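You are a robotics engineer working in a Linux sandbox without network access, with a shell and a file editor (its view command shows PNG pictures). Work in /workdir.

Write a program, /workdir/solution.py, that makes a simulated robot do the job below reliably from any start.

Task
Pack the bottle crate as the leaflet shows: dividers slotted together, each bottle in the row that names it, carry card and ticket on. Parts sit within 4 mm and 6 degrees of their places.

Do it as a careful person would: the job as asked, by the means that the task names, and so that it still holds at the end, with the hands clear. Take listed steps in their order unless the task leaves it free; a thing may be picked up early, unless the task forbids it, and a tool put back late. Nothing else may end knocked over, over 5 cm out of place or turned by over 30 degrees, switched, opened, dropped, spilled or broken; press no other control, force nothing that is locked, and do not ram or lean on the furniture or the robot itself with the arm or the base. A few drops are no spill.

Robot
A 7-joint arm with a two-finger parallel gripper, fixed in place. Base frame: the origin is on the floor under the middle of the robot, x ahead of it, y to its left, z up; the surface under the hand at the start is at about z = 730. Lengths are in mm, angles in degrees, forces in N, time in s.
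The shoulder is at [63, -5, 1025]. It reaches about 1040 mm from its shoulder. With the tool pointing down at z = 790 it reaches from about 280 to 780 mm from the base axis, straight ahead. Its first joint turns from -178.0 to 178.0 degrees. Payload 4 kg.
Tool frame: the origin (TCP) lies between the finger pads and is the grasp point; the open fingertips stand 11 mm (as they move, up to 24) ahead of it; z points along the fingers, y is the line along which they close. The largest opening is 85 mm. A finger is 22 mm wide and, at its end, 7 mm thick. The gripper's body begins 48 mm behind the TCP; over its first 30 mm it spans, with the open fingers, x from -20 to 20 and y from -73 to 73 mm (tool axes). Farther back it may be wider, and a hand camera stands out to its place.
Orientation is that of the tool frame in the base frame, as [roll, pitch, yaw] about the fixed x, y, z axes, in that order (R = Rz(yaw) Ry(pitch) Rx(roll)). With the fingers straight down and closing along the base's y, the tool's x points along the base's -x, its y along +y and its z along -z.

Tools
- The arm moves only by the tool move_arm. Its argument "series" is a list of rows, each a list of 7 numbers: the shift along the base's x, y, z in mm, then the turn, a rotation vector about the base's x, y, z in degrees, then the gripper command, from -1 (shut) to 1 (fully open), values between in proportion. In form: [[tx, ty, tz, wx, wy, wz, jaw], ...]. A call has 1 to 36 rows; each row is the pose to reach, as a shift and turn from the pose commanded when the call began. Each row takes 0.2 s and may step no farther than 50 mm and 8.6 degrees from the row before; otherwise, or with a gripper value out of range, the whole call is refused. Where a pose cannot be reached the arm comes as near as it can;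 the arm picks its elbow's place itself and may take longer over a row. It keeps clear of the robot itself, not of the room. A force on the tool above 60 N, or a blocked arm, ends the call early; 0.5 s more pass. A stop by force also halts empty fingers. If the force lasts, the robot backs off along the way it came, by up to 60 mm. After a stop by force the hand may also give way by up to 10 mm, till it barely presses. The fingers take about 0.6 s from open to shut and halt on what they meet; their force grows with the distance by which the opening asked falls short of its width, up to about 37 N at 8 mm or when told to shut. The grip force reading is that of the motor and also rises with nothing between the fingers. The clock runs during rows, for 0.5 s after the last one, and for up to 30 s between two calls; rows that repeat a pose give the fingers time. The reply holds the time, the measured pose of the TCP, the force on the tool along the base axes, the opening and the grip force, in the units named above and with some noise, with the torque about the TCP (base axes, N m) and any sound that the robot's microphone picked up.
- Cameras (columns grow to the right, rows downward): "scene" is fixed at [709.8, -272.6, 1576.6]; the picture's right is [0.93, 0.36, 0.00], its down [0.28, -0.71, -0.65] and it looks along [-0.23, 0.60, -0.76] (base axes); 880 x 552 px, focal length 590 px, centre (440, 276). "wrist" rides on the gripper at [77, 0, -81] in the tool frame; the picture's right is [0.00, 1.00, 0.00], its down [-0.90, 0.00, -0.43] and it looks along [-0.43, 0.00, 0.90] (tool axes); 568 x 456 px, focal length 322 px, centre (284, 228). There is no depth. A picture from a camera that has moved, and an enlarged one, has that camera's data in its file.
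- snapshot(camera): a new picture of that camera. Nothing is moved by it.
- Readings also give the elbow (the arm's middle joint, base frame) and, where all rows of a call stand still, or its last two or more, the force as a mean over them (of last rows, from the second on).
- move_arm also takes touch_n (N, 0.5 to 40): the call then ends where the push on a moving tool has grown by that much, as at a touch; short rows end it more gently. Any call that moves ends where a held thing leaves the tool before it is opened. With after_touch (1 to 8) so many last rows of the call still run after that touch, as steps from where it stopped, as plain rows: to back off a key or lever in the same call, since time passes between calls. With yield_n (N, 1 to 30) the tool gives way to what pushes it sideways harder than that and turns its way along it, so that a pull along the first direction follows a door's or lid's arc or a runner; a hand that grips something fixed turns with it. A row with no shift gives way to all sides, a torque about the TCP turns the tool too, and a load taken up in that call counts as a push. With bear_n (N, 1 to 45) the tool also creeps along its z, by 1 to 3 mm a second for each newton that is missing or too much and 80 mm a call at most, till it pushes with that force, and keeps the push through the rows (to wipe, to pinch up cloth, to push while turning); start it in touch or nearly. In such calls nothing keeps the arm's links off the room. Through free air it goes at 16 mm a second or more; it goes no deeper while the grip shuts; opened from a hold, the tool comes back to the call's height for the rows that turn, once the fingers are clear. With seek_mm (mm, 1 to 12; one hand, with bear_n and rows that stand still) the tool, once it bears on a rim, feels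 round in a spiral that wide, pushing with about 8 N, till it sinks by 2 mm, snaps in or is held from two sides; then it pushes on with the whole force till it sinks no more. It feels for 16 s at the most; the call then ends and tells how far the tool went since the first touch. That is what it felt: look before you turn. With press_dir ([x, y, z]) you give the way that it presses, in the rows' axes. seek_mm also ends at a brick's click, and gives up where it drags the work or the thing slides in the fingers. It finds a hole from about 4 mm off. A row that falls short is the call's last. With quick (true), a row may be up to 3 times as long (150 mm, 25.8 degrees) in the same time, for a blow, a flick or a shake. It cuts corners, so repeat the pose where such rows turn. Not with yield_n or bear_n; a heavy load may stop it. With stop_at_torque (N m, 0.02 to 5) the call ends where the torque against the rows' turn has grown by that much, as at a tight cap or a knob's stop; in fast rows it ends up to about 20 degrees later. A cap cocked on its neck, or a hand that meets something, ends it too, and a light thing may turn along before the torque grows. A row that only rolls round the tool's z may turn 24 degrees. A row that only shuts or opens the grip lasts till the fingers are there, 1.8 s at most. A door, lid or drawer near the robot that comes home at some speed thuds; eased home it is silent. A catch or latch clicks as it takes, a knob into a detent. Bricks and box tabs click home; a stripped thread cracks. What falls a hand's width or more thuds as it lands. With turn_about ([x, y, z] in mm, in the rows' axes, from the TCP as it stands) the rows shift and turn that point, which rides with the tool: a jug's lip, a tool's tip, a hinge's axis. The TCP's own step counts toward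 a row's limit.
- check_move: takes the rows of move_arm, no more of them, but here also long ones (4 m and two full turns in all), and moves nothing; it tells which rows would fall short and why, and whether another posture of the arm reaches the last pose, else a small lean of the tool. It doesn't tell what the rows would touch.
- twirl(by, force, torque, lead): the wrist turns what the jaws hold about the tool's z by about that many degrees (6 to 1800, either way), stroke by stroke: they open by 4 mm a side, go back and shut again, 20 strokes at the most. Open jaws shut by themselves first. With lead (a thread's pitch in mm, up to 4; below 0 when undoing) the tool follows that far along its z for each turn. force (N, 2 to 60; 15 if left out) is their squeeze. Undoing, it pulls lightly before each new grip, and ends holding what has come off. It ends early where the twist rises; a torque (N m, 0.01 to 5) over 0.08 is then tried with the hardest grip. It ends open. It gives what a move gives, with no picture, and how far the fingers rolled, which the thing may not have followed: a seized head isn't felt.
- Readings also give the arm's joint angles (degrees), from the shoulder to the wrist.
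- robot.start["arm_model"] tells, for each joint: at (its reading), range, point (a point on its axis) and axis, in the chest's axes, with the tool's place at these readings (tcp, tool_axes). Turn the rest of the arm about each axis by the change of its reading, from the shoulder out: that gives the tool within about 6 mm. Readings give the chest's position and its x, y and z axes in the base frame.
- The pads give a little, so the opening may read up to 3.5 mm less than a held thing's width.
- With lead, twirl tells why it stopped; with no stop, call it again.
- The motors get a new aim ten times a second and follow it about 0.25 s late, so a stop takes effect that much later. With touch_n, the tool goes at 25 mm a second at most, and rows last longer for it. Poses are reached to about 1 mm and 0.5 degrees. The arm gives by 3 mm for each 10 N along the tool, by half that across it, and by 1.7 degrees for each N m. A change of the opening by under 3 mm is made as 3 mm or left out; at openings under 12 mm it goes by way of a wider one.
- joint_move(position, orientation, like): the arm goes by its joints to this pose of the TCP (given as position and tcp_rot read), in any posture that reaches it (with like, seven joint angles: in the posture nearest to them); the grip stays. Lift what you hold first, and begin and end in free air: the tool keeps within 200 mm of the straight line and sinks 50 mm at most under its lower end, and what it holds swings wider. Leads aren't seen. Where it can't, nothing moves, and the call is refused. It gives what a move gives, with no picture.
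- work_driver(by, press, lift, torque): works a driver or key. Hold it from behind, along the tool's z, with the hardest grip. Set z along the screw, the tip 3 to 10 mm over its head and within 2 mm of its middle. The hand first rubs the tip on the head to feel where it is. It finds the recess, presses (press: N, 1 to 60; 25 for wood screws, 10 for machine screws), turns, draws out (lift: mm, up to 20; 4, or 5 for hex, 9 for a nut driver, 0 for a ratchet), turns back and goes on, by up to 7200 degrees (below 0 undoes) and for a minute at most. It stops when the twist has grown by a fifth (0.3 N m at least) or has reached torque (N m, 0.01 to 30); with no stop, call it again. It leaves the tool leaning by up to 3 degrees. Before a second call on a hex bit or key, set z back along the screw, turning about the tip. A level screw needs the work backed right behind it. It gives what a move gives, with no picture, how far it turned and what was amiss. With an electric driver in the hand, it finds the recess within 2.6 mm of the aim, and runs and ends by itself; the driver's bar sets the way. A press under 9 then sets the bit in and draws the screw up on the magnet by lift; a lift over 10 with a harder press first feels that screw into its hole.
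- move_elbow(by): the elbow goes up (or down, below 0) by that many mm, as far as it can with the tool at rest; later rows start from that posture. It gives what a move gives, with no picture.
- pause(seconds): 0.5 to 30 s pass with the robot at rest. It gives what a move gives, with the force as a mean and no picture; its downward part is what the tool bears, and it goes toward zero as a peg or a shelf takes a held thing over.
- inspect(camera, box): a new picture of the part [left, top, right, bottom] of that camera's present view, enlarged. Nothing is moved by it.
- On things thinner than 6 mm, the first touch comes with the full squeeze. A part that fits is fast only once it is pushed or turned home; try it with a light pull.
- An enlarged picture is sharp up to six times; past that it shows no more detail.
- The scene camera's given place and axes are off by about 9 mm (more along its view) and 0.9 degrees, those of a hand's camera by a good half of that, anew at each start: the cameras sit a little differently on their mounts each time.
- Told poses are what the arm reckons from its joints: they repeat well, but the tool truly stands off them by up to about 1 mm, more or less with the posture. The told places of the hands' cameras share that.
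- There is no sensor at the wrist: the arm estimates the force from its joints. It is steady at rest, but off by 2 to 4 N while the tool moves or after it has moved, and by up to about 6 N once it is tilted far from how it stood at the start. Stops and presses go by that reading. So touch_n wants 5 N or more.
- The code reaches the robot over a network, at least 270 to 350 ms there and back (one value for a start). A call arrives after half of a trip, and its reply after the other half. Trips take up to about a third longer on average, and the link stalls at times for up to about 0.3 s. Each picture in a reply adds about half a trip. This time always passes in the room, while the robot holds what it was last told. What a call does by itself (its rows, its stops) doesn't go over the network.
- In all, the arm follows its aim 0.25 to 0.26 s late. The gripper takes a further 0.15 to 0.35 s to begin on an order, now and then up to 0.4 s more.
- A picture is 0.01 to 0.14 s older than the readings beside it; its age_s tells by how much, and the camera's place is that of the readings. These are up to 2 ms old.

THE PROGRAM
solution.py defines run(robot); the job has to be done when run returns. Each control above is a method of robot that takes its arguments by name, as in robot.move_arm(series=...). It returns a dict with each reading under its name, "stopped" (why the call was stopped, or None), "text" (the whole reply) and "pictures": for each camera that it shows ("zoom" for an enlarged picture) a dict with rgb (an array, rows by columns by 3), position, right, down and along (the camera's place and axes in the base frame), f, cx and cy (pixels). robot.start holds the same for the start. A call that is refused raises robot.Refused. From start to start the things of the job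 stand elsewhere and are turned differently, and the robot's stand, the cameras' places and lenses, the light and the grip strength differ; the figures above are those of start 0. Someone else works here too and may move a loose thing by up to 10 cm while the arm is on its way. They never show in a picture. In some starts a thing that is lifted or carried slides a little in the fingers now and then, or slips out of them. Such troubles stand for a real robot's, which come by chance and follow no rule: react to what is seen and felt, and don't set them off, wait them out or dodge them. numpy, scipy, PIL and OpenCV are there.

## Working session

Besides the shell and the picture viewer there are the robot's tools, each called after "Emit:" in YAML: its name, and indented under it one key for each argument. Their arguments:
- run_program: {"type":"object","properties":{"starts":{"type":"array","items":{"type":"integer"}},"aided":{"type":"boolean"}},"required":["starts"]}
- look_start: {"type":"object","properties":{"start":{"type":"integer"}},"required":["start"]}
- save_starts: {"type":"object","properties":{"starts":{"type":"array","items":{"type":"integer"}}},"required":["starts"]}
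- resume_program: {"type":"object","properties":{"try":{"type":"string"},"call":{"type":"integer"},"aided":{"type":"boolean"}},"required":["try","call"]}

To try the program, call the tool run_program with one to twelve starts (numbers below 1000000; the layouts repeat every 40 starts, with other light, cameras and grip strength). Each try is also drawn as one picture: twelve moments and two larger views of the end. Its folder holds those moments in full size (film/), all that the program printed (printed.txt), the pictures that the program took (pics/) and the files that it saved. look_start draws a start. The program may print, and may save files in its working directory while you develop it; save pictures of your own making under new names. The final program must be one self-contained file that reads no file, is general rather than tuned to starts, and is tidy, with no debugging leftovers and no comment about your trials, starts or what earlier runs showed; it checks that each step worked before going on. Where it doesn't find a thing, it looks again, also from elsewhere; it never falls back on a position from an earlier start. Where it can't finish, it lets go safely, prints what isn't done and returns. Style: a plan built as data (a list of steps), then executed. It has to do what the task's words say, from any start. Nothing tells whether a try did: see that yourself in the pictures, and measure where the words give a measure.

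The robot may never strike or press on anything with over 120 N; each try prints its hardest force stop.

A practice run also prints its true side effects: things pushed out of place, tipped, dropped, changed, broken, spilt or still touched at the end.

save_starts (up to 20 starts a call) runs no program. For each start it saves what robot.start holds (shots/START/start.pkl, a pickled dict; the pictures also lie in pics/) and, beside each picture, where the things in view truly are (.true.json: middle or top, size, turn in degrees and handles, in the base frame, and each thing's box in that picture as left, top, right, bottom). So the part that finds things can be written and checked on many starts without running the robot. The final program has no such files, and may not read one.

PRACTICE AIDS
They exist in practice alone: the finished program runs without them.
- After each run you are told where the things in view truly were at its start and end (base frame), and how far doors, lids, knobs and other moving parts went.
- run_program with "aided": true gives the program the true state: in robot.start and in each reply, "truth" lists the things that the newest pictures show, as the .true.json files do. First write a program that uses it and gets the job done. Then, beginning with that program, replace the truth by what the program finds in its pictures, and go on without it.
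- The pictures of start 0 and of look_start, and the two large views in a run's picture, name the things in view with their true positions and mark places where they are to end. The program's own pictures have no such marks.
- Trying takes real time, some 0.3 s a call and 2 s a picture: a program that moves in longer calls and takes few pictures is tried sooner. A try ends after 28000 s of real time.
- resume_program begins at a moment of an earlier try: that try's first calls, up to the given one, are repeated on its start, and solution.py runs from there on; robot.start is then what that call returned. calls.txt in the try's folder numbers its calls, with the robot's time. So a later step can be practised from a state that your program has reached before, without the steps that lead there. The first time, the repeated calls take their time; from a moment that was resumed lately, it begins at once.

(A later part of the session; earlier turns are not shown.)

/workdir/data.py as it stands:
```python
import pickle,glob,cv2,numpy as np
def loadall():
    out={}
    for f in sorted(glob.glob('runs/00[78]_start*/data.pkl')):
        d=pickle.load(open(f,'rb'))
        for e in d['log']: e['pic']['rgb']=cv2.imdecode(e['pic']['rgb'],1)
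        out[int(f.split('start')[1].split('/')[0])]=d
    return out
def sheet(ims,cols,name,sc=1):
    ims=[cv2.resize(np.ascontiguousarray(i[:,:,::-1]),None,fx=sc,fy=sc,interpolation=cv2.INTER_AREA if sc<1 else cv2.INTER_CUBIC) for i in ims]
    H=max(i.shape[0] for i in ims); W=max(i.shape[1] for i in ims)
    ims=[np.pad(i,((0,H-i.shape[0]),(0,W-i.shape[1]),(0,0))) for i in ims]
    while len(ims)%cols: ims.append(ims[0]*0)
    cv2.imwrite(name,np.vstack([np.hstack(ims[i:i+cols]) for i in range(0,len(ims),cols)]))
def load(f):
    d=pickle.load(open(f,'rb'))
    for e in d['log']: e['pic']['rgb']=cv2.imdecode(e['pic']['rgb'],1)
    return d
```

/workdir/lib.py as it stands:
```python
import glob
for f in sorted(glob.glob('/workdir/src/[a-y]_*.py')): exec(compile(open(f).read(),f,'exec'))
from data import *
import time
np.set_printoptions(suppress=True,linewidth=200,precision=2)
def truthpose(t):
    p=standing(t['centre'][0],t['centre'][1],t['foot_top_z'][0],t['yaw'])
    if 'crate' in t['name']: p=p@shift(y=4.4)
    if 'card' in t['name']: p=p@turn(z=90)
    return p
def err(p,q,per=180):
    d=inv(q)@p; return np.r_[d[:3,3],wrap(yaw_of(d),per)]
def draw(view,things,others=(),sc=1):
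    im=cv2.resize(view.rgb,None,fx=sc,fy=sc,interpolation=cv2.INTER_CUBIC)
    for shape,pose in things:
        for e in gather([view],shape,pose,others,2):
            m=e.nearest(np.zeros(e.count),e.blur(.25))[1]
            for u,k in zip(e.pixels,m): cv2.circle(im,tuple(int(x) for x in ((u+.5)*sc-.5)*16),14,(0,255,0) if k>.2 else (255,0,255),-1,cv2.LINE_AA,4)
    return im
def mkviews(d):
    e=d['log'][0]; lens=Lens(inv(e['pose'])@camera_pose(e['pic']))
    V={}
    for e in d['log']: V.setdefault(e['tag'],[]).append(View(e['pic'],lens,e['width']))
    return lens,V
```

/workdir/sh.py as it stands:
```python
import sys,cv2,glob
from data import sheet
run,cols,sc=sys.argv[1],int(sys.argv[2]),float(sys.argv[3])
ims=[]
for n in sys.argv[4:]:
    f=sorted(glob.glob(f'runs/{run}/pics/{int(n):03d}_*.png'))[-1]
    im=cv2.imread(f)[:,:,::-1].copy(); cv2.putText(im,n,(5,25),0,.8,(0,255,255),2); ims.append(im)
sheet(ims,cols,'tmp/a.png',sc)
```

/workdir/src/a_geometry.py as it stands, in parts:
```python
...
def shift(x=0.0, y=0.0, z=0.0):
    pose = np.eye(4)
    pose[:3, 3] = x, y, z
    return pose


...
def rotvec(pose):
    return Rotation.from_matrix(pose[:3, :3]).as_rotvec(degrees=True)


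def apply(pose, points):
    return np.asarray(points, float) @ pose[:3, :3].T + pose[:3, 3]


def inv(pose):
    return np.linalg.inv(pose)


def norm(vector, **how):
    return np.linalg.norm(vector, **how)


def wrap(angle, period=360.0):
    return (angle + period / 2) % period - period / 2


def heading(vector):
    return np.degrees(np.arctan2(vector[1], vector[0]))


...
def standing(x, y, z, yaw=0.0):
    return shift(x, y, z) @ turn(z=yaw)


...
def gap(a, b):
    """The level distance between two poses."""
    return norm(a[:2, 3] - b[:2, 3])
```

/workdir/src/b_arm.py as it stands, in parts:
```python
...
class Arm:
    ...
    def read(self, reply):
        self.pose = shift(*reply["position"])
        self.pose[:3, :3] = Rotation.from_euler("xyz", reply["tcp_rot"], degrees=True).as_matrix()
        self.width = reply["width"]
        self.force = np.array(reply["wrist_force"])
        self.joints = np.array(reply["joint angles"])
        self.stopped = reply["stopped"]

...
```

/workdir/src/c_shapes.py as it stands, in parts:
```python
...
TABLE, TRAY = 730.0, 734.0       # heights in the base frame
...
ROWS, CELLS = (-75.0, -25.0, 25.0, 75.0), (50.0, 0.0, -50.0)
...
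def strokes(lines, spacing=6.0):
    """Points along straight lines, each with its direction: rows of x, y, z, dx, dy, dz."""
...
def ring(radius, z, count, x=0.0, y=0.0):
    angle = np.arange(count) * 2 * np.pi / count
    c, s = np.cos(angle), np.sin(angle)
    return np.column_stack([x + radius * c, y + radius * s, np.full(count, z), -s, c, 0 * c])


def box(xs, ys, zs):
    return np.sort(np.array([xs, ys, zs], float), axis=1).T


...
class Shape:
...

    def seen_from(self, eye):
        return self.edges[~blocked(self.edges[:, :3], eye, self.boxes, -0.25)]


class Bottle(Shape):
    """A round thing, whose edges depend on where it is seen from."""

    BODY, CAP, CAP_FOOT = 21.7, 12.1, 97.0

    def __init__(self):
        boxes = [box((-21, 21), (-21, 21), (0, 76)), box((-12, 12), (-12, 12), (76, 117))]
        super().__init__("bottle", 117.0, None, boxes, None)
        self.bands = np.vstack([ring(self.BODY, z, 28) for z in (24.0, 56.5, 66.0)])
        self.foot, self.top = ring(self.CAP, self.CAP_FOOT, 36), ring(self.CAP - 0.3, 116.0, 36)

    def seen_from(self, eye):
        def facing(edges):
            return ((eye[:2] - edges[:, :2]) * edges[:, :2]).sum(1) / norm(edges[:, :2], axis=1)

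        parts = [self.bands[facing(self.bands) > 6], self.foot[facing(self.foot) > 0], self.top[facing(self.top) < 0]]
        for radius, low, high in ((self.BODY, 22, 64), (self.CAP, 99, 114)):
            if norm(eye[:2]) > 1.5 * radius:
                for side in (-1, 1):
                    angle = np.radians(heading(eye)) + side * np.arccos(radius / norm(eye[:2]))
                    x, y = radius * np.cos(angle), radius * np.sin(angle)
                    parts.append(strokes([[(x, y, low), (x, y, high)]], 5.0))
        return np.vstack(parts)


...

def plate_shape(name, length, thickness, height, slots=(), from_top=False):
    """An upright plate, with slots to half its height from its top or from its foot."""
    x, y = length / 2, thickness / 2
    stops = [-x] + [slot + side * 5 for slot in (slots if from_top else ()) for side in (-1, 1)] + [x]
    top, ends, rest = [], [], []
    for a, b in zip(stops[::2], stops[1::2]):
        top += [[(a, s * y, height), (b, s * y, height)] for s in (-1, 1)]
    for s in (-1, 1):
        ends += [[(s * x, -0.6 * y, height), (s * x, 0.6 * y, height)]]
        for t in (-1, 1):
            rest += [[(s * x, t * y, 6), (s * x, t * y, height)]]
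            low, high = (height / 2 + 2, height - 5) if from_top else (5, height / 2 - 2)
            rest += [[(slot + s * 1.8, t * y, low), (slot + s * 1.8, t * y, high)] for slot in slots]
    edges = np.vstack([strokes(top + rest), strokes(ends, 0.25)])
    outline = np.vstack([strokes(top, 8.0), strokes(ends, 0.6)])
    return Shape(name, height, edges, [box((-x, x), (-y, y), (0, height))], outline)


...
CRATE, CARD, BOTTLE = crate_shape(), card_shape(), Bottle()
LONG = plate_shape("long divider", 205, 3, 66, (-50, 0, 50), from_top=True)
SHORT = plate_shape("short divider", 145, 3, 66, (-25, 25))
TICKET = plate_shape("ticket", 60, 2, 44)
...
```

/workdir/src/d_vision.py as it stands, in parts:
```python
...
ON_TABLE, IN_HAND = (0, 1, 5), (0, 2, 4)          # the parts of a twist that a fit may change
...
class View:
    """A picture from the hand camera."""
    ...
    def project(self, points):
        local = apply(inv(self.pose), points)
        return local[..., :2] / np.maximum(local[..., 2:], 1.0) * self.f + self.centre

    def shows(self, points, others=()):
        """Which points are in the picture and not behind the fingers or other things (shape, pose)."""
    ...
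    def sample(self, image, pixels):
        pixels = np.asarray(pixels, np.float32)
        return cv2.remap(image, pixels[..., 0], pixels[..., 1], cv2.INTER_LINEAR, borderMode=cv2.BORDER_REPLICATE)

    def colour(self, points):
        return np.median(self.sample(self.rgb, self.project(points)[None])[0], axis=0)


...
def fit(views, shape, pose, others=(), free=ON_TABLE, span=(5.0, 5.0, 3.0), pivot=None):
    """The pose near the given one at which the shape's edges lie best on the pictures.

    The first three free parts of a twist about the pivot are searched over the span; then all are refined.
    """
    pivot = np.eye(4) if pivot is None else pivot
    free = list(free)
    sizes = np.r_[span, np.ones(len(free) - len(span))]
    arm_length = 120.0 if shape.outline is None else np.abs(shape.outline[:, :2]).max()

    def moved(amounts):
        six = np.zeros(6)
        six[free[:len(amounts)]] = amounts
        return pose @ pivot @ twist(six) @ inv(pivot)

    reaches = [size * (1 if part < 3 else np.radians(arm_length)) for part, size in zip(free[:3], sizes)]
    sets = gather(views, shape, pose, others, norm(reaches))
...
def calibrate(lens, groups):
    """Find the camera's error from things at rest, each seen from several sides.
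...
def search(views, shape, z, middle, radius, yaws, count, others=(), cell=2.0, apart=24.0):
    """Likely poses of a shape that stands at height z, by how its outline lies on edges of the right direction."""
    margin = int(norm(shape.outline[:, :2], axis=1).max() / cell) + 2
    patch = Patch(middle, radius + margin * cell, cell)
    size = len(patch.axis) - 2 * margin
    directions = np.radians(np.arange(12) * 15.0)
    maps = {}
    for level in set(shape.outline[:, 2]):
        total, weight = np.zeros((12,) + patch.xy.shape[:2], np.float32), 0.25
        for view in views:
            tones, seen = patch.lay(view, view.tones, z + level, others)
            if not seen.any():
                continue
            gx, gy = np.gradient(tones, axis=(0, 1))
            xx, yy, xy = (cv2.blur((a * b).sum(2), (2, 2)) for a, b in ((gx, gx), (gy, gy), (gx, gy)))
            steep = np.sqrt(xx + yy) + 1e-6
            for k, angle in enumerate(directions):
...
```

```bash
cd /workdir && python - <<'E'
import re
s=open('src/c_shapes.py').read()
old=s[s.index("    BODY, CAP, CAP_FOOT = 21.7"):s.index("    def seen_from(self, eye):\n        def facing")]
new='''    BODY, CAP = 21.9, 12.4       # radii

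    def __init__(self):
        boxes = [box((-21, 21), (-21, 21), (0, 76)), box((-12, 12), (-12, 12), (76, 116))]
        outline = np.vstack([ring(self.CAP, 114.6, 24), ring(self.CAP, 97.5, 12), ring(self.BODY, 65.6, 12)])
        super().__init__("bottle", 117.0, None, boxes, outline)
        self.bands = np.vstack([ring(self.BODY, z, 28) for z in (24.4, 56.7, 65.6)])
        self.foot, self.top = ring(self.CAP, 97.5, 36), ring(self.CAP - 0.2, 114.6, 36)

'''
open('src/c_shapes.py','w').write(s.replace(old,new))
s=open('src/d_vision.py').read()
s=s.replace("    arm_length = 120.0 if shape.outline is None else np.abs(shape.outline[:, :2]).max()","    arm_length = max(np.abs(shape.outline[:, :2]).max(), shape.height)")
open('src/d_vision.py','w').write(s)
E
cat > t6.py <<'E'
from lib import *
D=loadall(); errs=pickle.load(open('tmp/errs.pkl','rb'))
for s,d in D.items():
    lens,V=mkviews(d); T={}
    for t in d['truth']: T.setdefault(t['name'],[]).append(truthpose(t))
    p=T['bottle crate'][0]@standing(6,-5,0,1)
    t0=time.time()
    (p,),sup=calibrate(lens,[(V['crate']+V['survey'],CRATE,p)])
    e=inv(errs[s])@lens.error
    print(s,round(time.time()-t0,1),e[:3,3],rotvec(e),err(p,T['bottle crate'][0]),np.array(sup))
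    S=V['survey']; others=[(CRATE,p)]
    for shape,name,n,yaws,cell in ((CARD,'carry card',3,np.arange(0,180,3),3.),(LONG,'long divider',8,np.arange(0,180,1.5),2.),(SHORT,'short divider',12,np.arange(0,180,2),2.),(TICKET,'round ticket',10,np.arange(0,180,5),2.),(BOTTLE,'small',24,[0],2.)):
        t0=time.time()
        mid,rad=(p[:3,3],600) if shape in(CARD,BOTTLE) else (card[:3,3],400)
        c=search(S,shape,TRAY,mid,rad,yaws,n,others,cell=cell); t1=time.time()
        F=[fit(S,shape,q,others,**(dict(free=(0,1),span=(4,4)) if shape is BOTTLE else dict(span=(5,4,2.5)))) for q in c]
        tp=[q for k in T if name in k for q in T[k]]
        print('  ',name,round(t1-t0,1),round(time.time()-t1,1),' '.join(f'{f.support:.2f}/{f.count}/{min(gap(f.pose,q) for q in tp):.0f}' for f in F))
        if shape is CARD: card=max(F,key=lambda f:f.support).pose
E
python t6.py
```

```text
10 1.4 [-0.32 -0.45  1.02] [-0.02  0.06 -0.  ] [-0.68 -0.6  -0.62  0.17] [0.92 0.87 0.92 0.92 0.94 0.9  0.67]
   carry card 0.5 0.1 0.94/340/1 0.54/357/50 0.57/310/50
   long divider 0.5 0.1 0.45/130/146 0.57/113/151 0.57/129/177 0.31/134/487 0.59/227/335 0.58/149/128 0.40/138/168 0.69/128/116
   short divider 0.4 0.2 0.50/192/413 0.41/136/458 0.59/108/100 0.34/108/179 0.75/88/30 0.49/171/365 0.40/112/82 0.35/108/176 0.49/109/51 0.57/89/48 0.50/109/76 0.30/109/249
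   round ticket 0.2 0.1 0.39/71/61 0.42/48/342 0.50/48/130 0.50/48/111 0.60/48/158 0.60/48/140 0.58/48/164 0.54/48/113 0.50/48/139 0.65/37/125
   small 1.6 0.5 0.88/153/1 0.91/170/2 0.91/232/81 0.88/169/78 0.93/191/2 0.37/127/500 0.93/182/1 0.92/263/1 0.93/141/1 0.84/227/80 0.87/250/1 0.31/128/443 0.35/148/563 0.27/108/606 0.91/175/1 0.25/188/93 0.42/97/601 0.31/131/602 0.83/181/80 0.30/164/449 0.40/95/535 0.48/97/617 0.32/139/569 0.26/130/558
15 1.3 [-0.21 -0.16 -0.22] [-0.04  0.1  -0.2 ] [-0.23  0.16  0.06  0.06] [0.91 0.96 0.94 0.91 0.92 0.86 0.94 0.9  0.82]
   carry card 0.5 0.1 0.98/614/1 0.65/598/50 0.59/654/49
   long divider 0.6 0.2 0.91/290/1 0.85/349/0 0.30/136/366 0.31/155/343 0.29/159/334 0.33/120/385 0.41/342/104 0.31/335/101
   short divider 0.4 0.2 0.86/284/1 0.89/264/1 0.80/313/2 0.49/191/447 0.63/279/72 0.67/332/102 0.65/254/38 0.27/136/344 0.30/116/373 0.28/123/356 0.31/108/435 0.65/283/83
   round ticket 0.3 0.1 0.40/107/350 0.51/102/352 0.31/116/47 0.37/67/450 0.71/69/365 0.43/155/147 0.42/139/166 0.74/39/357 0.47/165/133 0.44/54/459
   small 1.5 0.6 0.79/207/81 0.85/133/1 0.90/133/1 0.23/195/641 0.83/188/1 0.88/265/80 0.93/230/0 0.93/188/0 0.90/179/1 0.92/238/1 0.93/257/80 0.89/181/80 0.23/177/637 0.21/182/647 0.87/188/0 0.21/188/522 0.25/196/485 0.35/151/480 0.24/178/516 0.23/210/527 0.33/133/478 0.20/204/601 0.24/247/607 0.24/241/605
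0 1.4 [-0.19 -0.11 -0.05] [-0.02  0.01  0.08] [ 0.13  0.18  0.04 -0.51] [0.92 0.86 0.9  0.9  0.95 0.9  0.88 0.78]
   carry card 0.5 0.1 0.95/577/1 0.63/601/51 0.65/520/49
   long divider 0.5 0.2 0.76/293/1 0.26/173/460 0.47/128/285 0.49/296/103 0.49/295/265 0.39/137/277 0.64/213/124 0.33/153/277
   short divider 0.4 0.2 0.82/219/1 0.80/201/1 0.84/202/1 0.47/223/325 0.44/108/229 0.49/232/298 0.53/253/79 0.21/187/494 0.22/145/553 0.60/226/40 0.48/123/164 0.49/237/59
   round ticket 0.3 0.1 0.42/86/150 0.48/86/165 0.37/89/110 0.31/96/145 0.26/130/200 0.24/93/401 0.38/96/170 0.46/48/381 0.48/48/377 0.67/49/354
   small 1.6 0.6 0.96/166/1 0.86/152/1 0.82/188/0 0.35/220/516 0.39/188/592 0.86/152/80 0.87/285/0 0.84/140/0 0.82/256/80 0.84/240/80 0.87/191/81 0.22/214/504 0.90/243/0 0.29/191/586 0.28/183/508 0.36/191/554 0.88/208/1 0.33/171/544 0.19/235/468 0.93/197/1 0.25/219/467 0.33/255/479 0.36/194/547 0.32/194/630
13 1.4 [-0.39  0.26 -0.06] [ 0.04  0.08 -0.03] [-0.5  -0.13  0.02 -0.34] [0.95 0.94 0.94 0.94 0.96 0.92 0.89 0.94]
   carry card 0.5 0.1 1.00/534/1 0.65/476/50 0.61/584/49
   long divider 0.5 0.1 0.81/275/0 0.41/145/213 0.41/118/271 0.38/128/268 0.35/128/272 0.36/128/277 0.30/128/296 0.30/128/283
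   short divider 0.4 0.2 0.86/197/1 0.93/161/1 0.29/130/78 0.33/99/119 0.39/100/143 0.42/108/223 0.38/98/223 0.37/108/231 0.40/240/341 0.32/108/241 0.81/157/1 0.50/214/334
   round ticket 0.2 0.1 0.47/43/243 0.52/48/335 0.52/48/383 0.46/48/314 0.54/48/375 0.56/48/372 0.44/48/375 0.53/97/130 0.52/96/120 0.53/119/177
   small 1.5 0.5 0.83/191/1 0.84/204/79 0.87/301/0 0.76/235/0 0.39/145/501 0.98/182/80 0.92/178/1 0.26/185/496 0.91/311/80 0.30/190/575 0.27/191/576 0.88/210/1 0.89/279/80 0.89/288/0 0.35/185/540 0.91/285/1 0.82/229/1 0.40/188/532 0.35/147/462 0.26/186/457 0.24/202/454 0.26/191/494 0.29/191/619 0.36/191/568
2 1.3 [ 0.14 -1.12  1.01] [-0.14 -0.06  0.16] [-1.03  0.6  -2.26  0.19] [0.95 0.94 0.95 0.94 0.97 0.94 0.92 1.  ]
   carry card 0.5 0.1 0.97/540/1 0.61/594/49 0.64/470/51
   long divider 0.5 0.2 0.88/276/2 0.90/270/1 0.36/153/188 0.51/209/116 0.37/118/260 0.46/128/261 0.44/128/262 0.44/177/280
   short divider 0.4 0.2 0.88/173/1 0.44/167/28 0.97/158/1 0.90/153/1 0.50/127/76 0.48/104/99 0.51/99/127 0.33/99/211 0.40/219/346 0.39/233/307 0.35/108/226 0.62/236/81
   round ticket 0.3 0.1 0.43/49/202 0.47/43/224 0.40/48/286 0.56/48/309 0.58/48/366 0.57/44/359 0.60/48/358 0.46/50/590 0.56/96/148 0.34/86/131
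   small 1.6 0.6 0.94/139/1 0.91/198/80 0.90/191/1 0.95/166/1 0.90/269/0 0.43/145/512 0.89/180/80 0.39/166/505 0.91/285/80 0.94/251/0 0.89/251/1 0.85/271/79 0.31/191/587 0.86/219/1 0.45/188/550 0.29/191/581 0.25/198/461 0.39/187/543 0.30/182/467 0.37/155/475 0.89/186/1 0.33/191/577 0.27/188/501 0.40/188/628
7 1.5 [-0.52  0.52  0.12] [ 0.1   0.12 -0.08] [ 0.68  0.73  0.17 -0.14] [0.93 0.9  0.94 0.94 1.   0.94 0.91 0.86 0.69]
   carry card 0.6 0.1 0.90/608/1 0.59/649/50 0.61/550/49
   long divider 0.5 0.2 0.34/155/255 0.83/260/1 0.42/247/281 0.44/337/102 0.43/289/161 0.44/226/251 0.49/222/314 0.76/258/1
   short divider 0.4 0.2 0.38/229/321 0.82/287/1 0.65/304/1 0.64/238/0 0.34/100/281 0.58/238/83 0.43/235/59 0.39/184/200 0.45/170/359 0.28/178/199 0.31/142/478 0.45/218/66
   round ticket 0.3 0.1 0.39/144/115 0.39/146/146 0.40/144/123 0.31/42/455 0.36/101/278 0.32/144/118 0.33/103/278 0.35/62/373 0.42/48/427 0.44/48/440
   small 1.5 0.6 0.85/237/80 0.87/288/1 0.85/264/1 0.91/142/1 0.89/235/80 0.91/289/1 0.87/170/1 0.89/234/80 0.90/301/1 0.88/283/80 0.89/282/1 0.29/210/515 0.28/170/555 0.25/217/518 0.23/247/486 0.88/232/1 0.25/235/476 0.25/194/525 0.34/185/562 0.25/207/431 0.22/243/479 0.22/246/439 0.24/191/604 0.42/185/583
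8 1.5 [-0.88 -0.55  0.22] [-0.08  0.12  0.15] [-0.03 -0.79  0.05 -0.06] [0.94 0.92 0.92 0.94 0.93 0.97 0.92 0.89]
   carry card 0.5 0.1 0.98/441/0 0.64/477/50 0.64/399/49
   long divider 0.5 0.2 0.64/181/123 0.89/199/1 0.56/135/166 0.95/201/0 0.67/128/123 0.52/128/271 0.43/178/160 0.50/170/104
   short divider 0.4 0.2 0.59/155/72 0.57/160/12 0.93/147/1 0.78/128/1 0.88/153/0 0.62/201/78 0.54/112/48 0.60/109/141 0.50/88/52 0.51/108/226 0.60/108/78 0.78/189/102
   round ticket 0.3 0.1 0.60/50/133 0.55/91/107 0.58/96/266 0.66/99/128 0.52/60/155 0.68/47/142 0.50/96/269 0.55/67/169 0.41/54/140 0.61/38/185
   small 1.6 0.6 0.94/205/1 0.93/255/1 0.94/191/80 0.97/145/1 0.33/191/471 0.95/257/1 0.90/241/80 0.95/221/80 0.92/159/1 0.35/155/540 0.92/212/1 0.31/147/580 0.40/191/463 0.91/218/0 0.86/199/81 0.45/194/508 0.40/185/433 0.50/88/589 0.34/170/423 0.55/91/587 0.95/191/1 0.42/119/536 0.31/188/425 0.49/88/611
9 1.5 [-0.33  0.41  0.01] [ 0.07  0.09 -0.1 ] [ 0.7  -0.07 -0.02 -0.19] [0.96 0.94 0.97 0.97 0.97 0.9  0.94 0.73]
   carry card 0.6 0.1 0.99/533/0 0.66/468/50 0.62/574/50
   long divider 0.5 0.2 0.87/259/0 0.64/223/122 0.51/136/220 0.94/267/0 0.46/128/276 0.47/128/274 0.32/128/274 0.43/125/315
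   short divider 0.4 0.2 0.91/216/0 0.95/199/0 0.61/198/48 0.58/86/145 0.46/99/227 0.85/162/1 0.55/87/116 0.45/105/100 0.26/108/227 0.52/179/337 0.35/302/379 0.62/221/83
   round ticket 0.3 0.1 0.46/85/144 0.69/42/251 0.55/96/141 0.62/32/240 0.69/42/255 0.65/40/219 0.59/49/333 0.57/37/294 0.71/34/246 0.00/0/219
   small 1.6 0.6 0.96/137/1 0.94/189/1 0.90/167/81 0.92/195/1 0.95/213/80 0.96/148/80 0.36/176/501 0.92/264/1 0.95/220/1 0.91/141/0 0.22/161/451 0.93/252/1 0.45/191/569 0.31/188/494 0.96/264/80 0.41/188/539 0.32/191/579 0.95/191/0 0.36/191/531 0.23/183/454 0.36/173/462 0.29/175/491 0.30/185/537 0.38/113/262
```

```bash
cd /workdir && sed -i 's/np.float32), 0.25$/np.float32), 1.0/' src/d_vision.py && grep -n "weight" src/d_vision.py | head -3 && cat > t6.py <<'E'
from lib import *
D=loadall(); errs=pickle.load(open('tmp/errs.pkl','rb'))
def overlap(a,pa,b,pb,margin=8):
    pts=apply(inv(pb)@pa,a.outline[:,:3])[:,:2]
    return (np.abs(pts)<np.abs(b.outline[:,:2]).max(0)+margin).all(1).any()
for s,d in D.items():
    lens,V=mkviews(d); T={}
    for t in d['truth']: T.setdefault(t['name'],[]).append(truthpose(t))
    p=T['bottle crate'][0]; lens.error=errs[s]; card=T['carry card'][0]
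    print(s)
    for S in (V['survey'],V['survey']+V['short']+V['long']+V['card']):
      others=[(CRATE,p),(CARD,card)]
      for shape,name,n,yaws,cell in ((LONG,'long divider',40,np.arange(0,180,1.5),2.),(SHORT,'short divider',60,np.arange(0,180,2),2.)):
        t0=time.time()
        c=search(S,shape,TRAY,card[:3,3],330,yaws,n,others,cell=cell); t1=time.time()
        F=[fit(S,shape,q,others,span=(8,3,2)) for q in c if not any(overlap(shape,q,*o) for o in others)]
        F.sort(key=lambda f:-f.support)
        tp=[q for k in T if name in k for q in T[k]]
        print('  ',name,round(time.time()-t0,1),' '.join(f'{f.support:.2f}/{f.count}/{min(gap(f.pose,q) for q in tp):.0f}' for f in F[:6]))
        others+=[(shape,f.pose) for f in F[:2]]
E
python t6.py
```

```text
170:        weighted = stacked.T * merit / blur ** 2
171:        amounts = np.linalg.solve(weighted @ stacked + np.diag(1 / np.square(sizes)), weighted @ wanted)
244:        total, weight = np.zeros((12,) + patch.xy.shape[:2], np.float32), 1.0
10
   long divider 1.1 0.79/188/1 0.64/181/1 0.61/147/79 0.59/150/128 0.57/109/156 0.57/129/172
   short divider 1.1 0.85/113/1 0.81/124/1 0.73/94/38 0.71/108/68 0.57/108/2 0.57/89/52
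   long divider 1.6 0.87/394/1 0.81/399/1 0.62/368/50 0.59/354/102 0.58/392/52 0.56/368/83
   short divider 1.7 0.89/304/1 0.87/297/0 0.86/329/1 0.51/108/176 0.48/299/40 0.47/313/92
15
   long divider 1.5 0.87/290/1 0.86/350/0 0.68/330/51 0.64/308/49 0.63/293/51 0.58/382/50
   short divider 1.6 0.85/264/1 0.84/284/1 0.76/314/1 0.51/137/571 0.49/144/491 0.46/141/559
   long divider 2.0 0.91/671/0 0.89/645/1 0.72/595/51 0.68/568/51 0.64/649/50 0.61/548/83
   short divider 1.8 0.89/524/1 0.85/564/1 0.79/523/1 0.51/137/571 0.49/144/491 0.46/141/559
0
   long divider 1.2 0.88/307/1 0.74/293/1 0.58/337/49 0.58/277/51 0.58/234/101 0.55/282/69
   short divider 1.2 0.85/202/1 0.83/219/1 0.80/201/1 0.46/171/172 0.45/155/115 0.42/140/129
   long divider 1.7 0.90/617/0 0.82/656/1 0.64/570/50 0.63/636/50 0.61/436/126 0.58/657/54
   short divider 1.7 0.86/427/1 0.84/483/1 0.79/441/1 0.44/234/171 0.40/270/184 0.36/189/509
13
   long divider 1.2 0.82/266/0 0.81/275/0 0.74/179/102 0.68/181/127 0.68/143/137 0.66/198/83
   short divider 1.2 0.94/161/1 0.83/197/1 0.61/151/17 0.58/120/92 0.54/98/92 0.50/163/113
   long divider 1.5 0.89/594/1 0.84/639/1 0.70/443/102 0.69/492/51 0.68/452/127 0.67/457/83
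   short divider 1.6 0.88/470/0 0.86/452/1 0.81/440/1 0.50/150/484 0.47/289/94 0.39/110/286
2
   long divider 1.2 0.90/271/2 0.87/276/2 0.80/177/102 0.72/212/55 0.69/190/84 0.66/149/138
   short divider 1.3 0.99/159/1 0.92/170/1 0.90/153/1 0.72/97/92 0.69/118/93 0.60/162/488
   long divider 1.8 0.91/581/1 0.84/602/1 0.73/453/102 0.69/388/127 0.65/460/83 0.65/500/51
   short divider 2.0 0.90/458/0 0.90/455/0 0.82/386/0 0.60/162/488 0.54/149/470 0.54/287/99
7
   long divider 1.5 0.80/262/2 0.76/257/2 0.54/296/51 0.51/316/125 0.50/227/49 0.48/289/56
   short divider 1.4 0.82/287/1 0.64/239/1 0.47/249/82 0.41/251/80 0.40/304/9 0.40/344/330
   long divider 2.1 0.85/600/1 0.79/626/1 0.63/508/50 0.61/592/125 0.58/587/51 0.56/519/50
   short divider 1.8 0.81/560/1 0.79/504/1 0.67/590/1 0.40/126/537 0.39/401/86 0.38/402/82
8
   long divider 1.0 0.94/202/1 0.91/202/1 0.77/197/51 0.71/191/50 0.67/170/82 0.66/165/101
   short divider 1.2 0.93/147/1 0.79/128/1 0.60/108/78 0.60/160/13 0.59/109/100 0.59/111/107
   long divider 1.4 0.93/537/0 0.88/516/0 0.74/333/127 0.74/480/50 0.71/516/50 0.68/335/101
   short divider 1.4 0.93/341/1 0.91/312/1 0.91/351/0 0.53/163/145 0.53/172/139 0.49/147/432
9
   long divider 1.1 0.93/268/1 0.87/260/1 0.76/119/223 0.75/228/53 0.70/199/101 0.69/210/82
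   short divider 1.1 0.95/199/0 0.93/216/1 0.85/162/1 0.74/131/91 0.74/92/491 0.71/84/123
   long divider 1.6 0.95/601/0 0.90/624/0 0.73/512/50 0.71/452/83 0.70/441/127 0.70/452/101
   short divider 1.4 0.94/475/0 0.90/482/0 0.87/428/1 0.74/92/491 0.65/133/486 0.55/128/478
```

```bash
cd /workdir && head -20 runs/011_start7/calls.txt; ls runs/011_start7 runs/011_start7/film; python - <<'E'
import glob,os
fs=sorted(glob.glob('/workdir/runs/011_start7/pics/*wrist.png')); n=[os.path.basename(f)[:3] for f in fs][1:]
os.system('cd /workdir && python sh.py 011_start7 3 0.7 '+' '.join(n[:6]))
E
```

```text
1 1.3 s move_arm
2 5.0 s move_arm
3 5.5 s snapshot
4 7.5 s move_arm
5 9.3 s move_arm
6 11.5 s move_arm
7 13.5 s move_arm
8 15.6 s move_arm
9 15.9 s snapshot
10 19.0 s move_arm
11 19.4 s snapshot
12 21.8 s move_arm
13 24.9 s move_arm
14 25.3 s snapshot
15 27.4 s move_arm
16 29.3 s move_arm
17 31.5 s move_arm
18 33.4 s move_arm
19 35.5 s move_arm
20 36.0 s snapshot
runs/011_start7:
calls.txt
data.pkl
film
film.png
pics
printed.txt
solution.py

runs/011_start7/film:
00_0s.png
01_25s.png
02_52s.png
03_77s.png
04_102s.png
05_133s.png
06_159s.png
07_200s.png
08_248s.png
09_310s.png
10_388s.png
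11_465s.png
```

View /workdir/tmp/a.png

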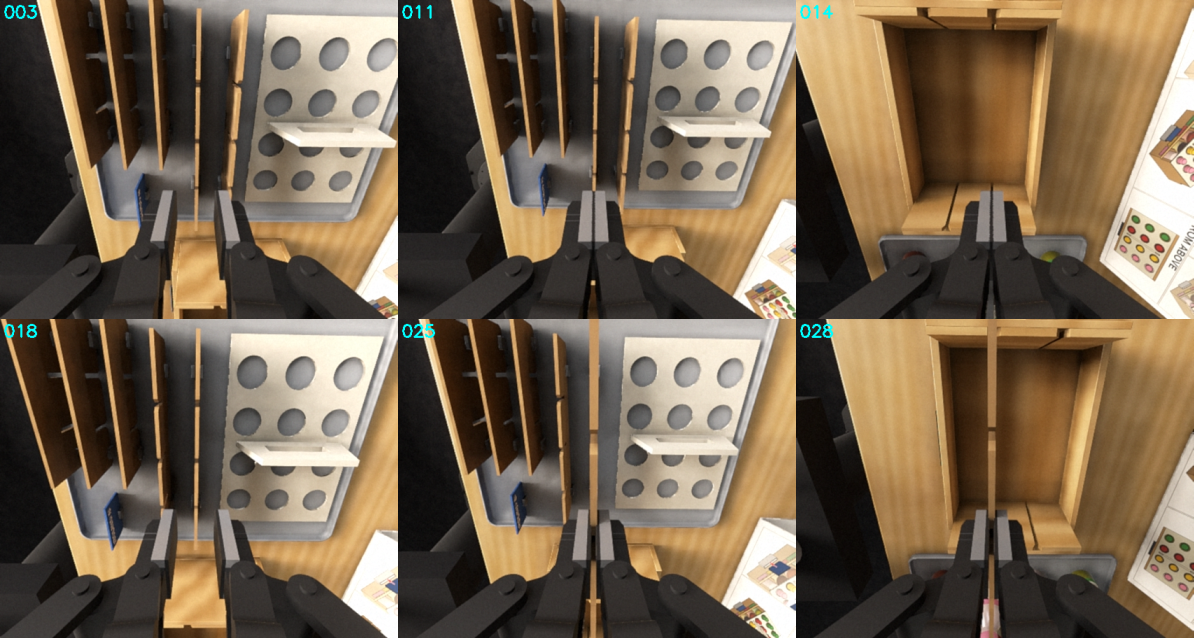

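```bash
cd /workdir && cat > t7.py <<'E'
from lib import *
D=loadall(); errs=pickle.load(open('tmp/errs.pkl','rb'))
def hs(c):
    h=cv2.cvtColor(np.float32([[c]])/255,cv2.COLOR_RGB2HSV)[0,0]; return wrap(h[0]),h[1]
for s,d in D.items():
    lens,V=mkviews(d); T={}
    for t in d['truth']: T.setdefault(t['name'],[]).append(truthpose(t))
    p=T['bottle crate'][0]; lens.error=errs[s]; S=V['survey']
    F=[fit(S,BOTTLE,q,free=(0,1),span=(4,4)) for q in search(S,BOTTLE,TRAY,p[:3,3],600,[0],30)]
    out={}
    for f in F:
        if f.support<.7: continue
        k=[k for k in T for q in T[k] if gap(q,f.pose)<5]; k=k[0].split()[1] if k else 'pink?'
        pts=apply(f.pose,ring(6,115.5,10)[:,:3])
        for v in S+V['bottle']:
            if v.shows(pts).all():
                c=v.colour(pts); h,sa=hs(c)
                kk=k if k!='pink?' or h<25 else 'date'
                out.setdefault(kk,[]).append((h,sa,c.max()))
    print(s,' | '.join(f"{k} h {np.min(a,0)[0]:.0f}..{np.max(a,0)[0]:.0f} s {np.min(a,0)[1]:.2f}..{np.max(a,0)[1]:.2f} v {np.median(a,0)[2]:.0f}" for k,a in sorted(out.items())))
    for v in V['crate']+V['ticket']+V['short']:
        e=apply(inv(p),v.eye)
        if e[1]<-125:
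            r=[]
            for x in ROWS:
                pts=apply(p,[[x+dx,-81.5,z] for dx in np.linspace(-20,20,15) for z in (42,44,46,48,50)])
                m=v.shows(pts)
                if m.mean()>.5: r.append('%.0f/%.2f'%hs(v.colour(pts[m])))
                else: r.append('-')
            print('     ',e.round(),r,'wood %.0f/%.2f'%hs(v.colour(apply(p,[[x,-81.5,30] for x in range(-90,90,10)]))))
E
python t7.py
```

```text
10 date h 48..53 s 0.62..0.86 v 237 | olive h 107..109 s 0.46..0.58 v 183 | pink? h -20..-13 s 0.21..0.40 v 223 | vinegar h 5..7 s 0.43..0.77 v 205
      [-326. -158.  314.] ['80/0.18', '-', '-', '-'] wood 43/0.41
      [-455. -199.  321.] ['-', '-', '-', '-'] wood 33/0.16
15 date h 57..60 s 0.33..0.58 v 255 | olive h 104..107 s 0.35..0.56 v 208 | pink? h -28..-20 s 0.11..0.21 v 255 | vinegar h 6..7 s 0.52..0.75 v 254
0 date h 43..50 s 0.66..0.81 v 255 | olive h 92..95 s 0.52..0.60 v 154 | pink? h -1..6 s 0.27..0.41 v 252 | vinegar h 7..8 s 0.73..0.80 v 218
      [-248. -185.  305.] ['55/0.41', '20/0.42', '49/0.55', '13/0.32'] wood 34/0.61
      [-377. -247.  306.] ['65/0.37', '17/0.43', '-', '-'] wood 33/0.64
13 date h 49..50 s 0.49..0.76 v 233 | olive h 97..104 s 0.36..0.58 v 156 | pink? h -11..-6 s 0.23..0.33 v 239 | vinegar h 6..7 s 0.57..0.78 v 204
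2 date h 49..50 s 0.63..0.74 v 245 | olive h 103..105 s 0.46..0.55 v 166 | pink? h -14..-12 s 0.22..0.32 v 242 | vinegar h 6..6 s 0.69..0.74 v 217
      [-263. -145.  311.] ['73/0.37', '19/0.48', '45/0.67', '17/0.36'] wood 37/0.55
      [-401. -186.  311.] ['79/0.36', '-', '-', '-'] wood 36/0.56
7 date h 43..47 s 0.75..0.88 v 206 | olive h 99..107 s 0.34..0.62 v 124 | pink? h -13..-10 s 0.32..0.45 v 210 | vinegar h 4..6 s 0.68..0.83 v 154
      [-409. -150.  296.] ['65/0.27', '30/0.33', '-', '-'] wood 39/0.48
8 date h 39..49 s 0.59..0.88 v 254 | olive h 95..99 s 0.51..0.61 v 167 | pink? h -7..-1 s 0.25..0.46 v 242 | vinegar h 5..6 s 0.56..0.82 v 222
      [-218. -222.  307.] ['75/0.22', '27/0.22', '57/0.56', '4/0.16'] wood 38/0.53
      [-335. -306.  307.] ['77/0.24', '-', '-', '-'] wood 34/0.58
9 date h 48..51 s 0.61..0.76 v 254 | olive h 103..105 s 0.46..0.54 v 176 | pink? h -14..-11 s 0.24..0.32 v 253 | vinegar h 6..6 s 0.69..0.74 v 224
```

```bash
cd /workdir && cat > t8.py <<'E'
from lib import *
errs=pickle.load(open('tmp/errs.pkl','rb'))
SH={'long divider':LONG,'short divider':SHORT,'carry card':CARD,'ticket':TICKET,'bottle':BOTTLE}
R={}
rng=np.random.default_rng(0)
for s in (2,7,8,10,13,15):
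    d=load(f'runs/011_start{s}/data.pkl'); lens,V=mkviews(d); lens.error=errs[s]
    for e in d['log']:
        if ':' not in e['tag']: continue
        n,ph=e['tag'].split(':'); sh=SH[n]; v=View(e['pic'],lens,e['width'])
        key='small' if n=='bottle' else n
        c=[t for t in e['truth'] if key in t['name']]
        if not c: continue
        tip=apply(e['pose'],[0,0,24]); t=min(c,key=lambda t:norm(np.array(t['centre'][:2])-tip[:2]))
        if norm(np.array(t['centre'][:2])-tip[:2])>20: continue
        p=truthpose(t)
        def shp(u): return BOTTLE if 'small' in u['name'] else CRATE if 'crate' in u['name'] else [SH[k] for k in SH if k in u['name']][0]
        oth=[(shp(u),truthpose(u)) for u in e['truth'] if u is not t]
        if ph=='look':
            f=fit([v],sh,p@standing(*rng.uniform(-2,2,2),0,rng.uniform(-1,1)),oth,**(dict(free=(0,1),span=(6,6)) if sh is BOTTLE else dict(span=(6,5,3))))
            R.setdefault((n,ph),[]).append(np.r_[err(f.pose,p)*[1,1,1,sh is not BOTTLE],f.support,f.count])
        if ph=='hover' and e['width']>1:
            if sh is not TICKET:
                y=heading(e['pose'][:3,1])+90; p=standing(*p[:3,3],y); dy=apply(inv(p),tip)[1]; p=p@shift(y=dy)
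                f=fit([v],sh,p@shift(rng.uniform(-2,2),0,rng.uniform(-3,3)),free=IN_HAND,span=(4,8,2),pivot=shift(z=sh.height-8))
                dd=inv(p)@f.pose
                R.setdefault((n,'hand'),[]).append(np.r_[dd[:3,3],rotvec(dd)[1],f.support,f.count])
            ct=[u for u in e['truth'] if 'crate' in u['name']]
            if ct:
                cp=truthpose(ct[0]); oth=[o for o in oth if o[0] is not CRATE]+[(sh,p)]
                f=fit([v],CRATE,cp@standing(*rng.uniform(-3,3,2),0,rng.uniform(-1,1)),oth,span=(6,6,2))
                R.setdefault((n,'crate'),[]).append(np.r_[err(f.pose,cp),f.support,f.count])
        if ph=='lift' and sh is TICKET:
                y=heading(e['pose'][:3,1])+90; p=standing(*p[:3,3],y); dy=apply(inv(p),tip)[1]; p=p@shift(y=dy)
                f=fit([v],sh,p@shift(rng.uniform(-2,2),0,rng.uniform(-3,3)),free=IN_HAND,span=(4,8,2),pivot=shift(z=sh.height-8))
                dd=inv(p)@f.pose
                R.setdefault((n,'hand'),[]).append(np.r_[dd[:3,3],rotvec(dd)[1],f.support,f.count])
for k,a in sorted(R.items()):
    a=np.array(a); print(k,len(a),'mean',a.mean(0)[:4],'sd',a.std(0)[:4],'max',np.abs(a).max(0)[:4],'sup',np.r_[a[:,4].min(),a[:,4].mean()],'n',a[:,5].min(),a[:,5].max())
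E
python t8.py
```

```text
('bottle', 'crate') 48 mean [ 0.01 -0.04  0.    0.09] sd [0.56 0.36 0.   0.17] max [1.49 0.89 0.   0.46] sup [0.72 0.88] n 172.0 350.0
('bottle', 'hand') 48 mean [ 0.82 -0.    1.4  -0.06] sd [0.68 0.   1.14 0.55] max [3.24 0.   4.   1.97] sup [0.64 0.87] n 83.0 91.0
('bottle', 'look') 48 mean [ 0.08 -0.01  0.    0.  ] sd [0.52 0.49 0.   0.  ] max [1.62 0.95 0.   0.  ] sup [0.82 0.93] n 85.0 91.0
('carry card', 'crate') 6 mean [ 0.99 -1.09  0.   -0.25] sd [1.45 1.87 0.   0.3 ] max [3.8  4.57 0.   0.62] sup [0.   0.65] n 0.0 103.0
('carry card', 'hand') 6 mean [ 0.05  0.    0.61 -0.08] sd [0.55 0.   0.61 0.36] max [0.92 0.   1.26 0.6 ] sup [0.75 0.86] n 145.0 185.0
('carry card', 'look') 6 mean [0.2  0.23 0.   0.  ] sd [0.47 0.35 0.   0.31] max [0.9  0.59 0.   0.57] sup [1. 1.] n 165.0 258.0
('long divider', 'crate') 11 mean [-0.23 -0.33  0.   -0.07] sd [0.45 0.44 0.   0.27] max [0.92 0.95 0.   0.59] sup [0.89 0.93] n 293.0 405.0
('long divider', 'hand') 11 mean [ 0.29 -0.    6.04  0.71] sd [7.17 0.   7.52 2.3 ] max [15.36  0.   14.84  6.98] sup [0.64 0.83] n 34.0 81.0
('long divider', 'look') 12 mean [-1.26  0.07  0.    0.01] sd [1.54 0.34 0.   0.33] max [5.04 0.83 0.   0.63] sup [0.9  0.97] n 102.0 148.0
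('short divider', 'crate') 18 mean [-0.14  0.09  0.    0.05] sd [0.48 0.25 0.   0.16] max [0.96 0.65 0.   0.29] sup [0.84 0.9 ] n 328.0 469.0
('short divider', 'hand') 18 mean [ 1.01 -0.    6.17  0.54] sd [ 2.03  0.   12.37  2.32] max [ 4.74  0.   23.92  6.6 ] sup [0.56 0.86] n 40.0 85.0
('short divider', 'look') 18 mean [-0.35  0.05  0.   -0.04] sd [0.76 0.4  0.   0.33] max [2.68 1.05 0.   0.56] sup [0.79 0.98] n 88.0 93.0
('ticket', 'crate') 6 mean [0.59 0.69 0.   0.02] sd [1.72 0.49 0.   0.22] max [3.73 1.08 0.   0.45] sup [0.86 0.92] n 57.0 99.0
('ticket', 'hand') 6 mean [-1.64  0.   -0.27  1.54] sd [6.24 0.   6.12 2.43] max [9.57 0.   8.   4.54] sup [0.67 0.8 ] n 30.0 51.0
('ticket', 'look') 6 mean [-3.26  0.03  0.   -0.23] sd [2.86 0.52 0.   0.41] max [7.5  0.83 0.   0.85] sup [0.65 0.82] n 49.0 52.0
```

```bash
cd /workdir && python - <<'E'
s=open('src/c_shapes.py').read()
s=s.replace("""        ends += [[(s * x, -0.6 * y, height), (s * x, 0.6 * y, height)]]
""","""        ends += [[(s * x, -0.6 * y, height), (s * x, 0.6 * y, height)]]
        corners += [[(s * x, -0.6 * y, bevel), (s * x, 0.6 * y, bevel)]]
""").replace("top, ends, rest = [], [], []","top, ends, corners, rest = [], [], [], []").replace("strokes(ends, 0.25)])","strokes(ends + corners, 0.25)])").replace("height, slots=(), from_top=False)","height, bevel=0.0, slots=(), from_top=False)").replace("66, (-50, 0, 50)","66, 4.5, (-50, 0, 50)").replace("66, (-25, 25)","66, 4.5, (-25, 25)")
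open('src/c_shapes.py','w').write(s)
E
cat > t9.py <<'E'
from lib import *
errs=pickle.load(open('tmp/errs.pkl','rb'))
SH={'long divider':LONG,'short divider':SHORT,'ticket':TICKET}
ims=[]
for s in (2,8,15):
    d=load(f'runs/011_start{s}/data.pkl'); lens,V=mkviews(d); lens.error=errs[s]; done=set()
    for e in d['log']:
        if e['tag'] in done or e['tag'] not in('long divider:hover','short divider:hover','ticket:lift','ticket:look'): continue
        done.add(e['tag'])
        n,ph=e['tag'].split(':'); sh=SH[n]; v=View(e['pic'],lens,e['width'])
        c=[t for t in e['truth'] if n in t['name']]
        tip=apply(e['pose'],[0,0,24]); t=min(c,key=lambda t:norm(np.array(t['centre'][:2])-tip[:2])); p=truthpose(t)
        if ph!='look':
            y=heading(e['pose'][:3,1])+90; p=standing(*p[:3,3],y); dy=apply(inv(p),tip)[1]; p=p@shift(y=dy)
        im=draw(v,[(sh,p)],sc=3)
        ims.append(im[0:1000,852-55:852+55] if ph!='look' else im[0:1000,852-55:852+55])
sheet(ims,12,'tmp/a.png')
E
python t9.py
```

```text
(no output)
```

View /workdir/tmp/a.png

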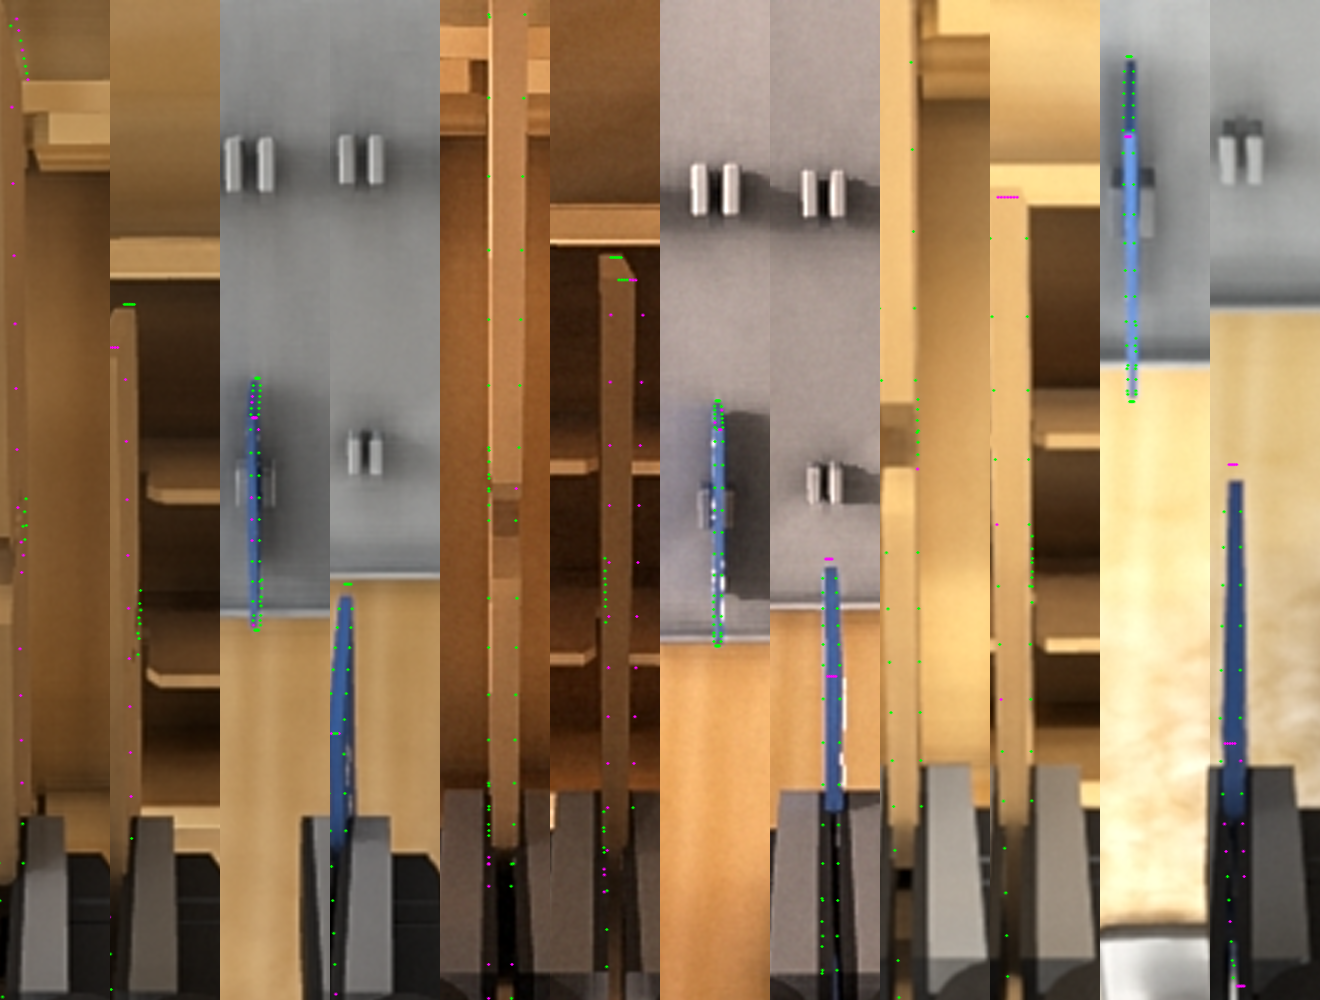

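```bash
cd /workdir && cat > t10.py <<'E'
from lib import *
errs=pickle.load(open('tmp/errs.pkl','rb'))
ims=[]
def ortho(v,p,o,a,b,n,m,k=5):
    g=np.array(o)+np.arange(n*k)[None,:,None]/k*np.array(a)+np.arange(m*k)[:,None,None]/k*np.array(b)
    im=v.sample(v.rgb,v.project(apply(p,g))).copy()
    for i in range(0,n*k,10*k): im[:8,i]=(0,0,255)
    for i in range(0,m*k,10*k): im[i,:8]=(0,0,255); im[i,-8:]=(0,0,255)
    return im
for s in (8,15,10):
    d=load(f'runs/011_start{s}/data.pkl'); lens,V=mkviews(d); lens.error=errs[s]
    for e in d['log']:
        if e['tag']=='ticket:off':
            v=View(e['pic'],lens,e['width']); p=truthpose([t for t in e['truth'] if 'crate' in t['name']][0])
            print(apply(inv(p),v.eye))
            ims.append(ortho(v,p,(-120,-81.5,70),(1,0,0),(0,0,-1),240,80))
sheet(ims,1,'tmp/a.png')
E
python t10.py
```

```text
[ -78.49 -155.9   210.76]
[ 107.84 -139.31  170.27]
[ -80.3  -153.49  217.5 ]
```

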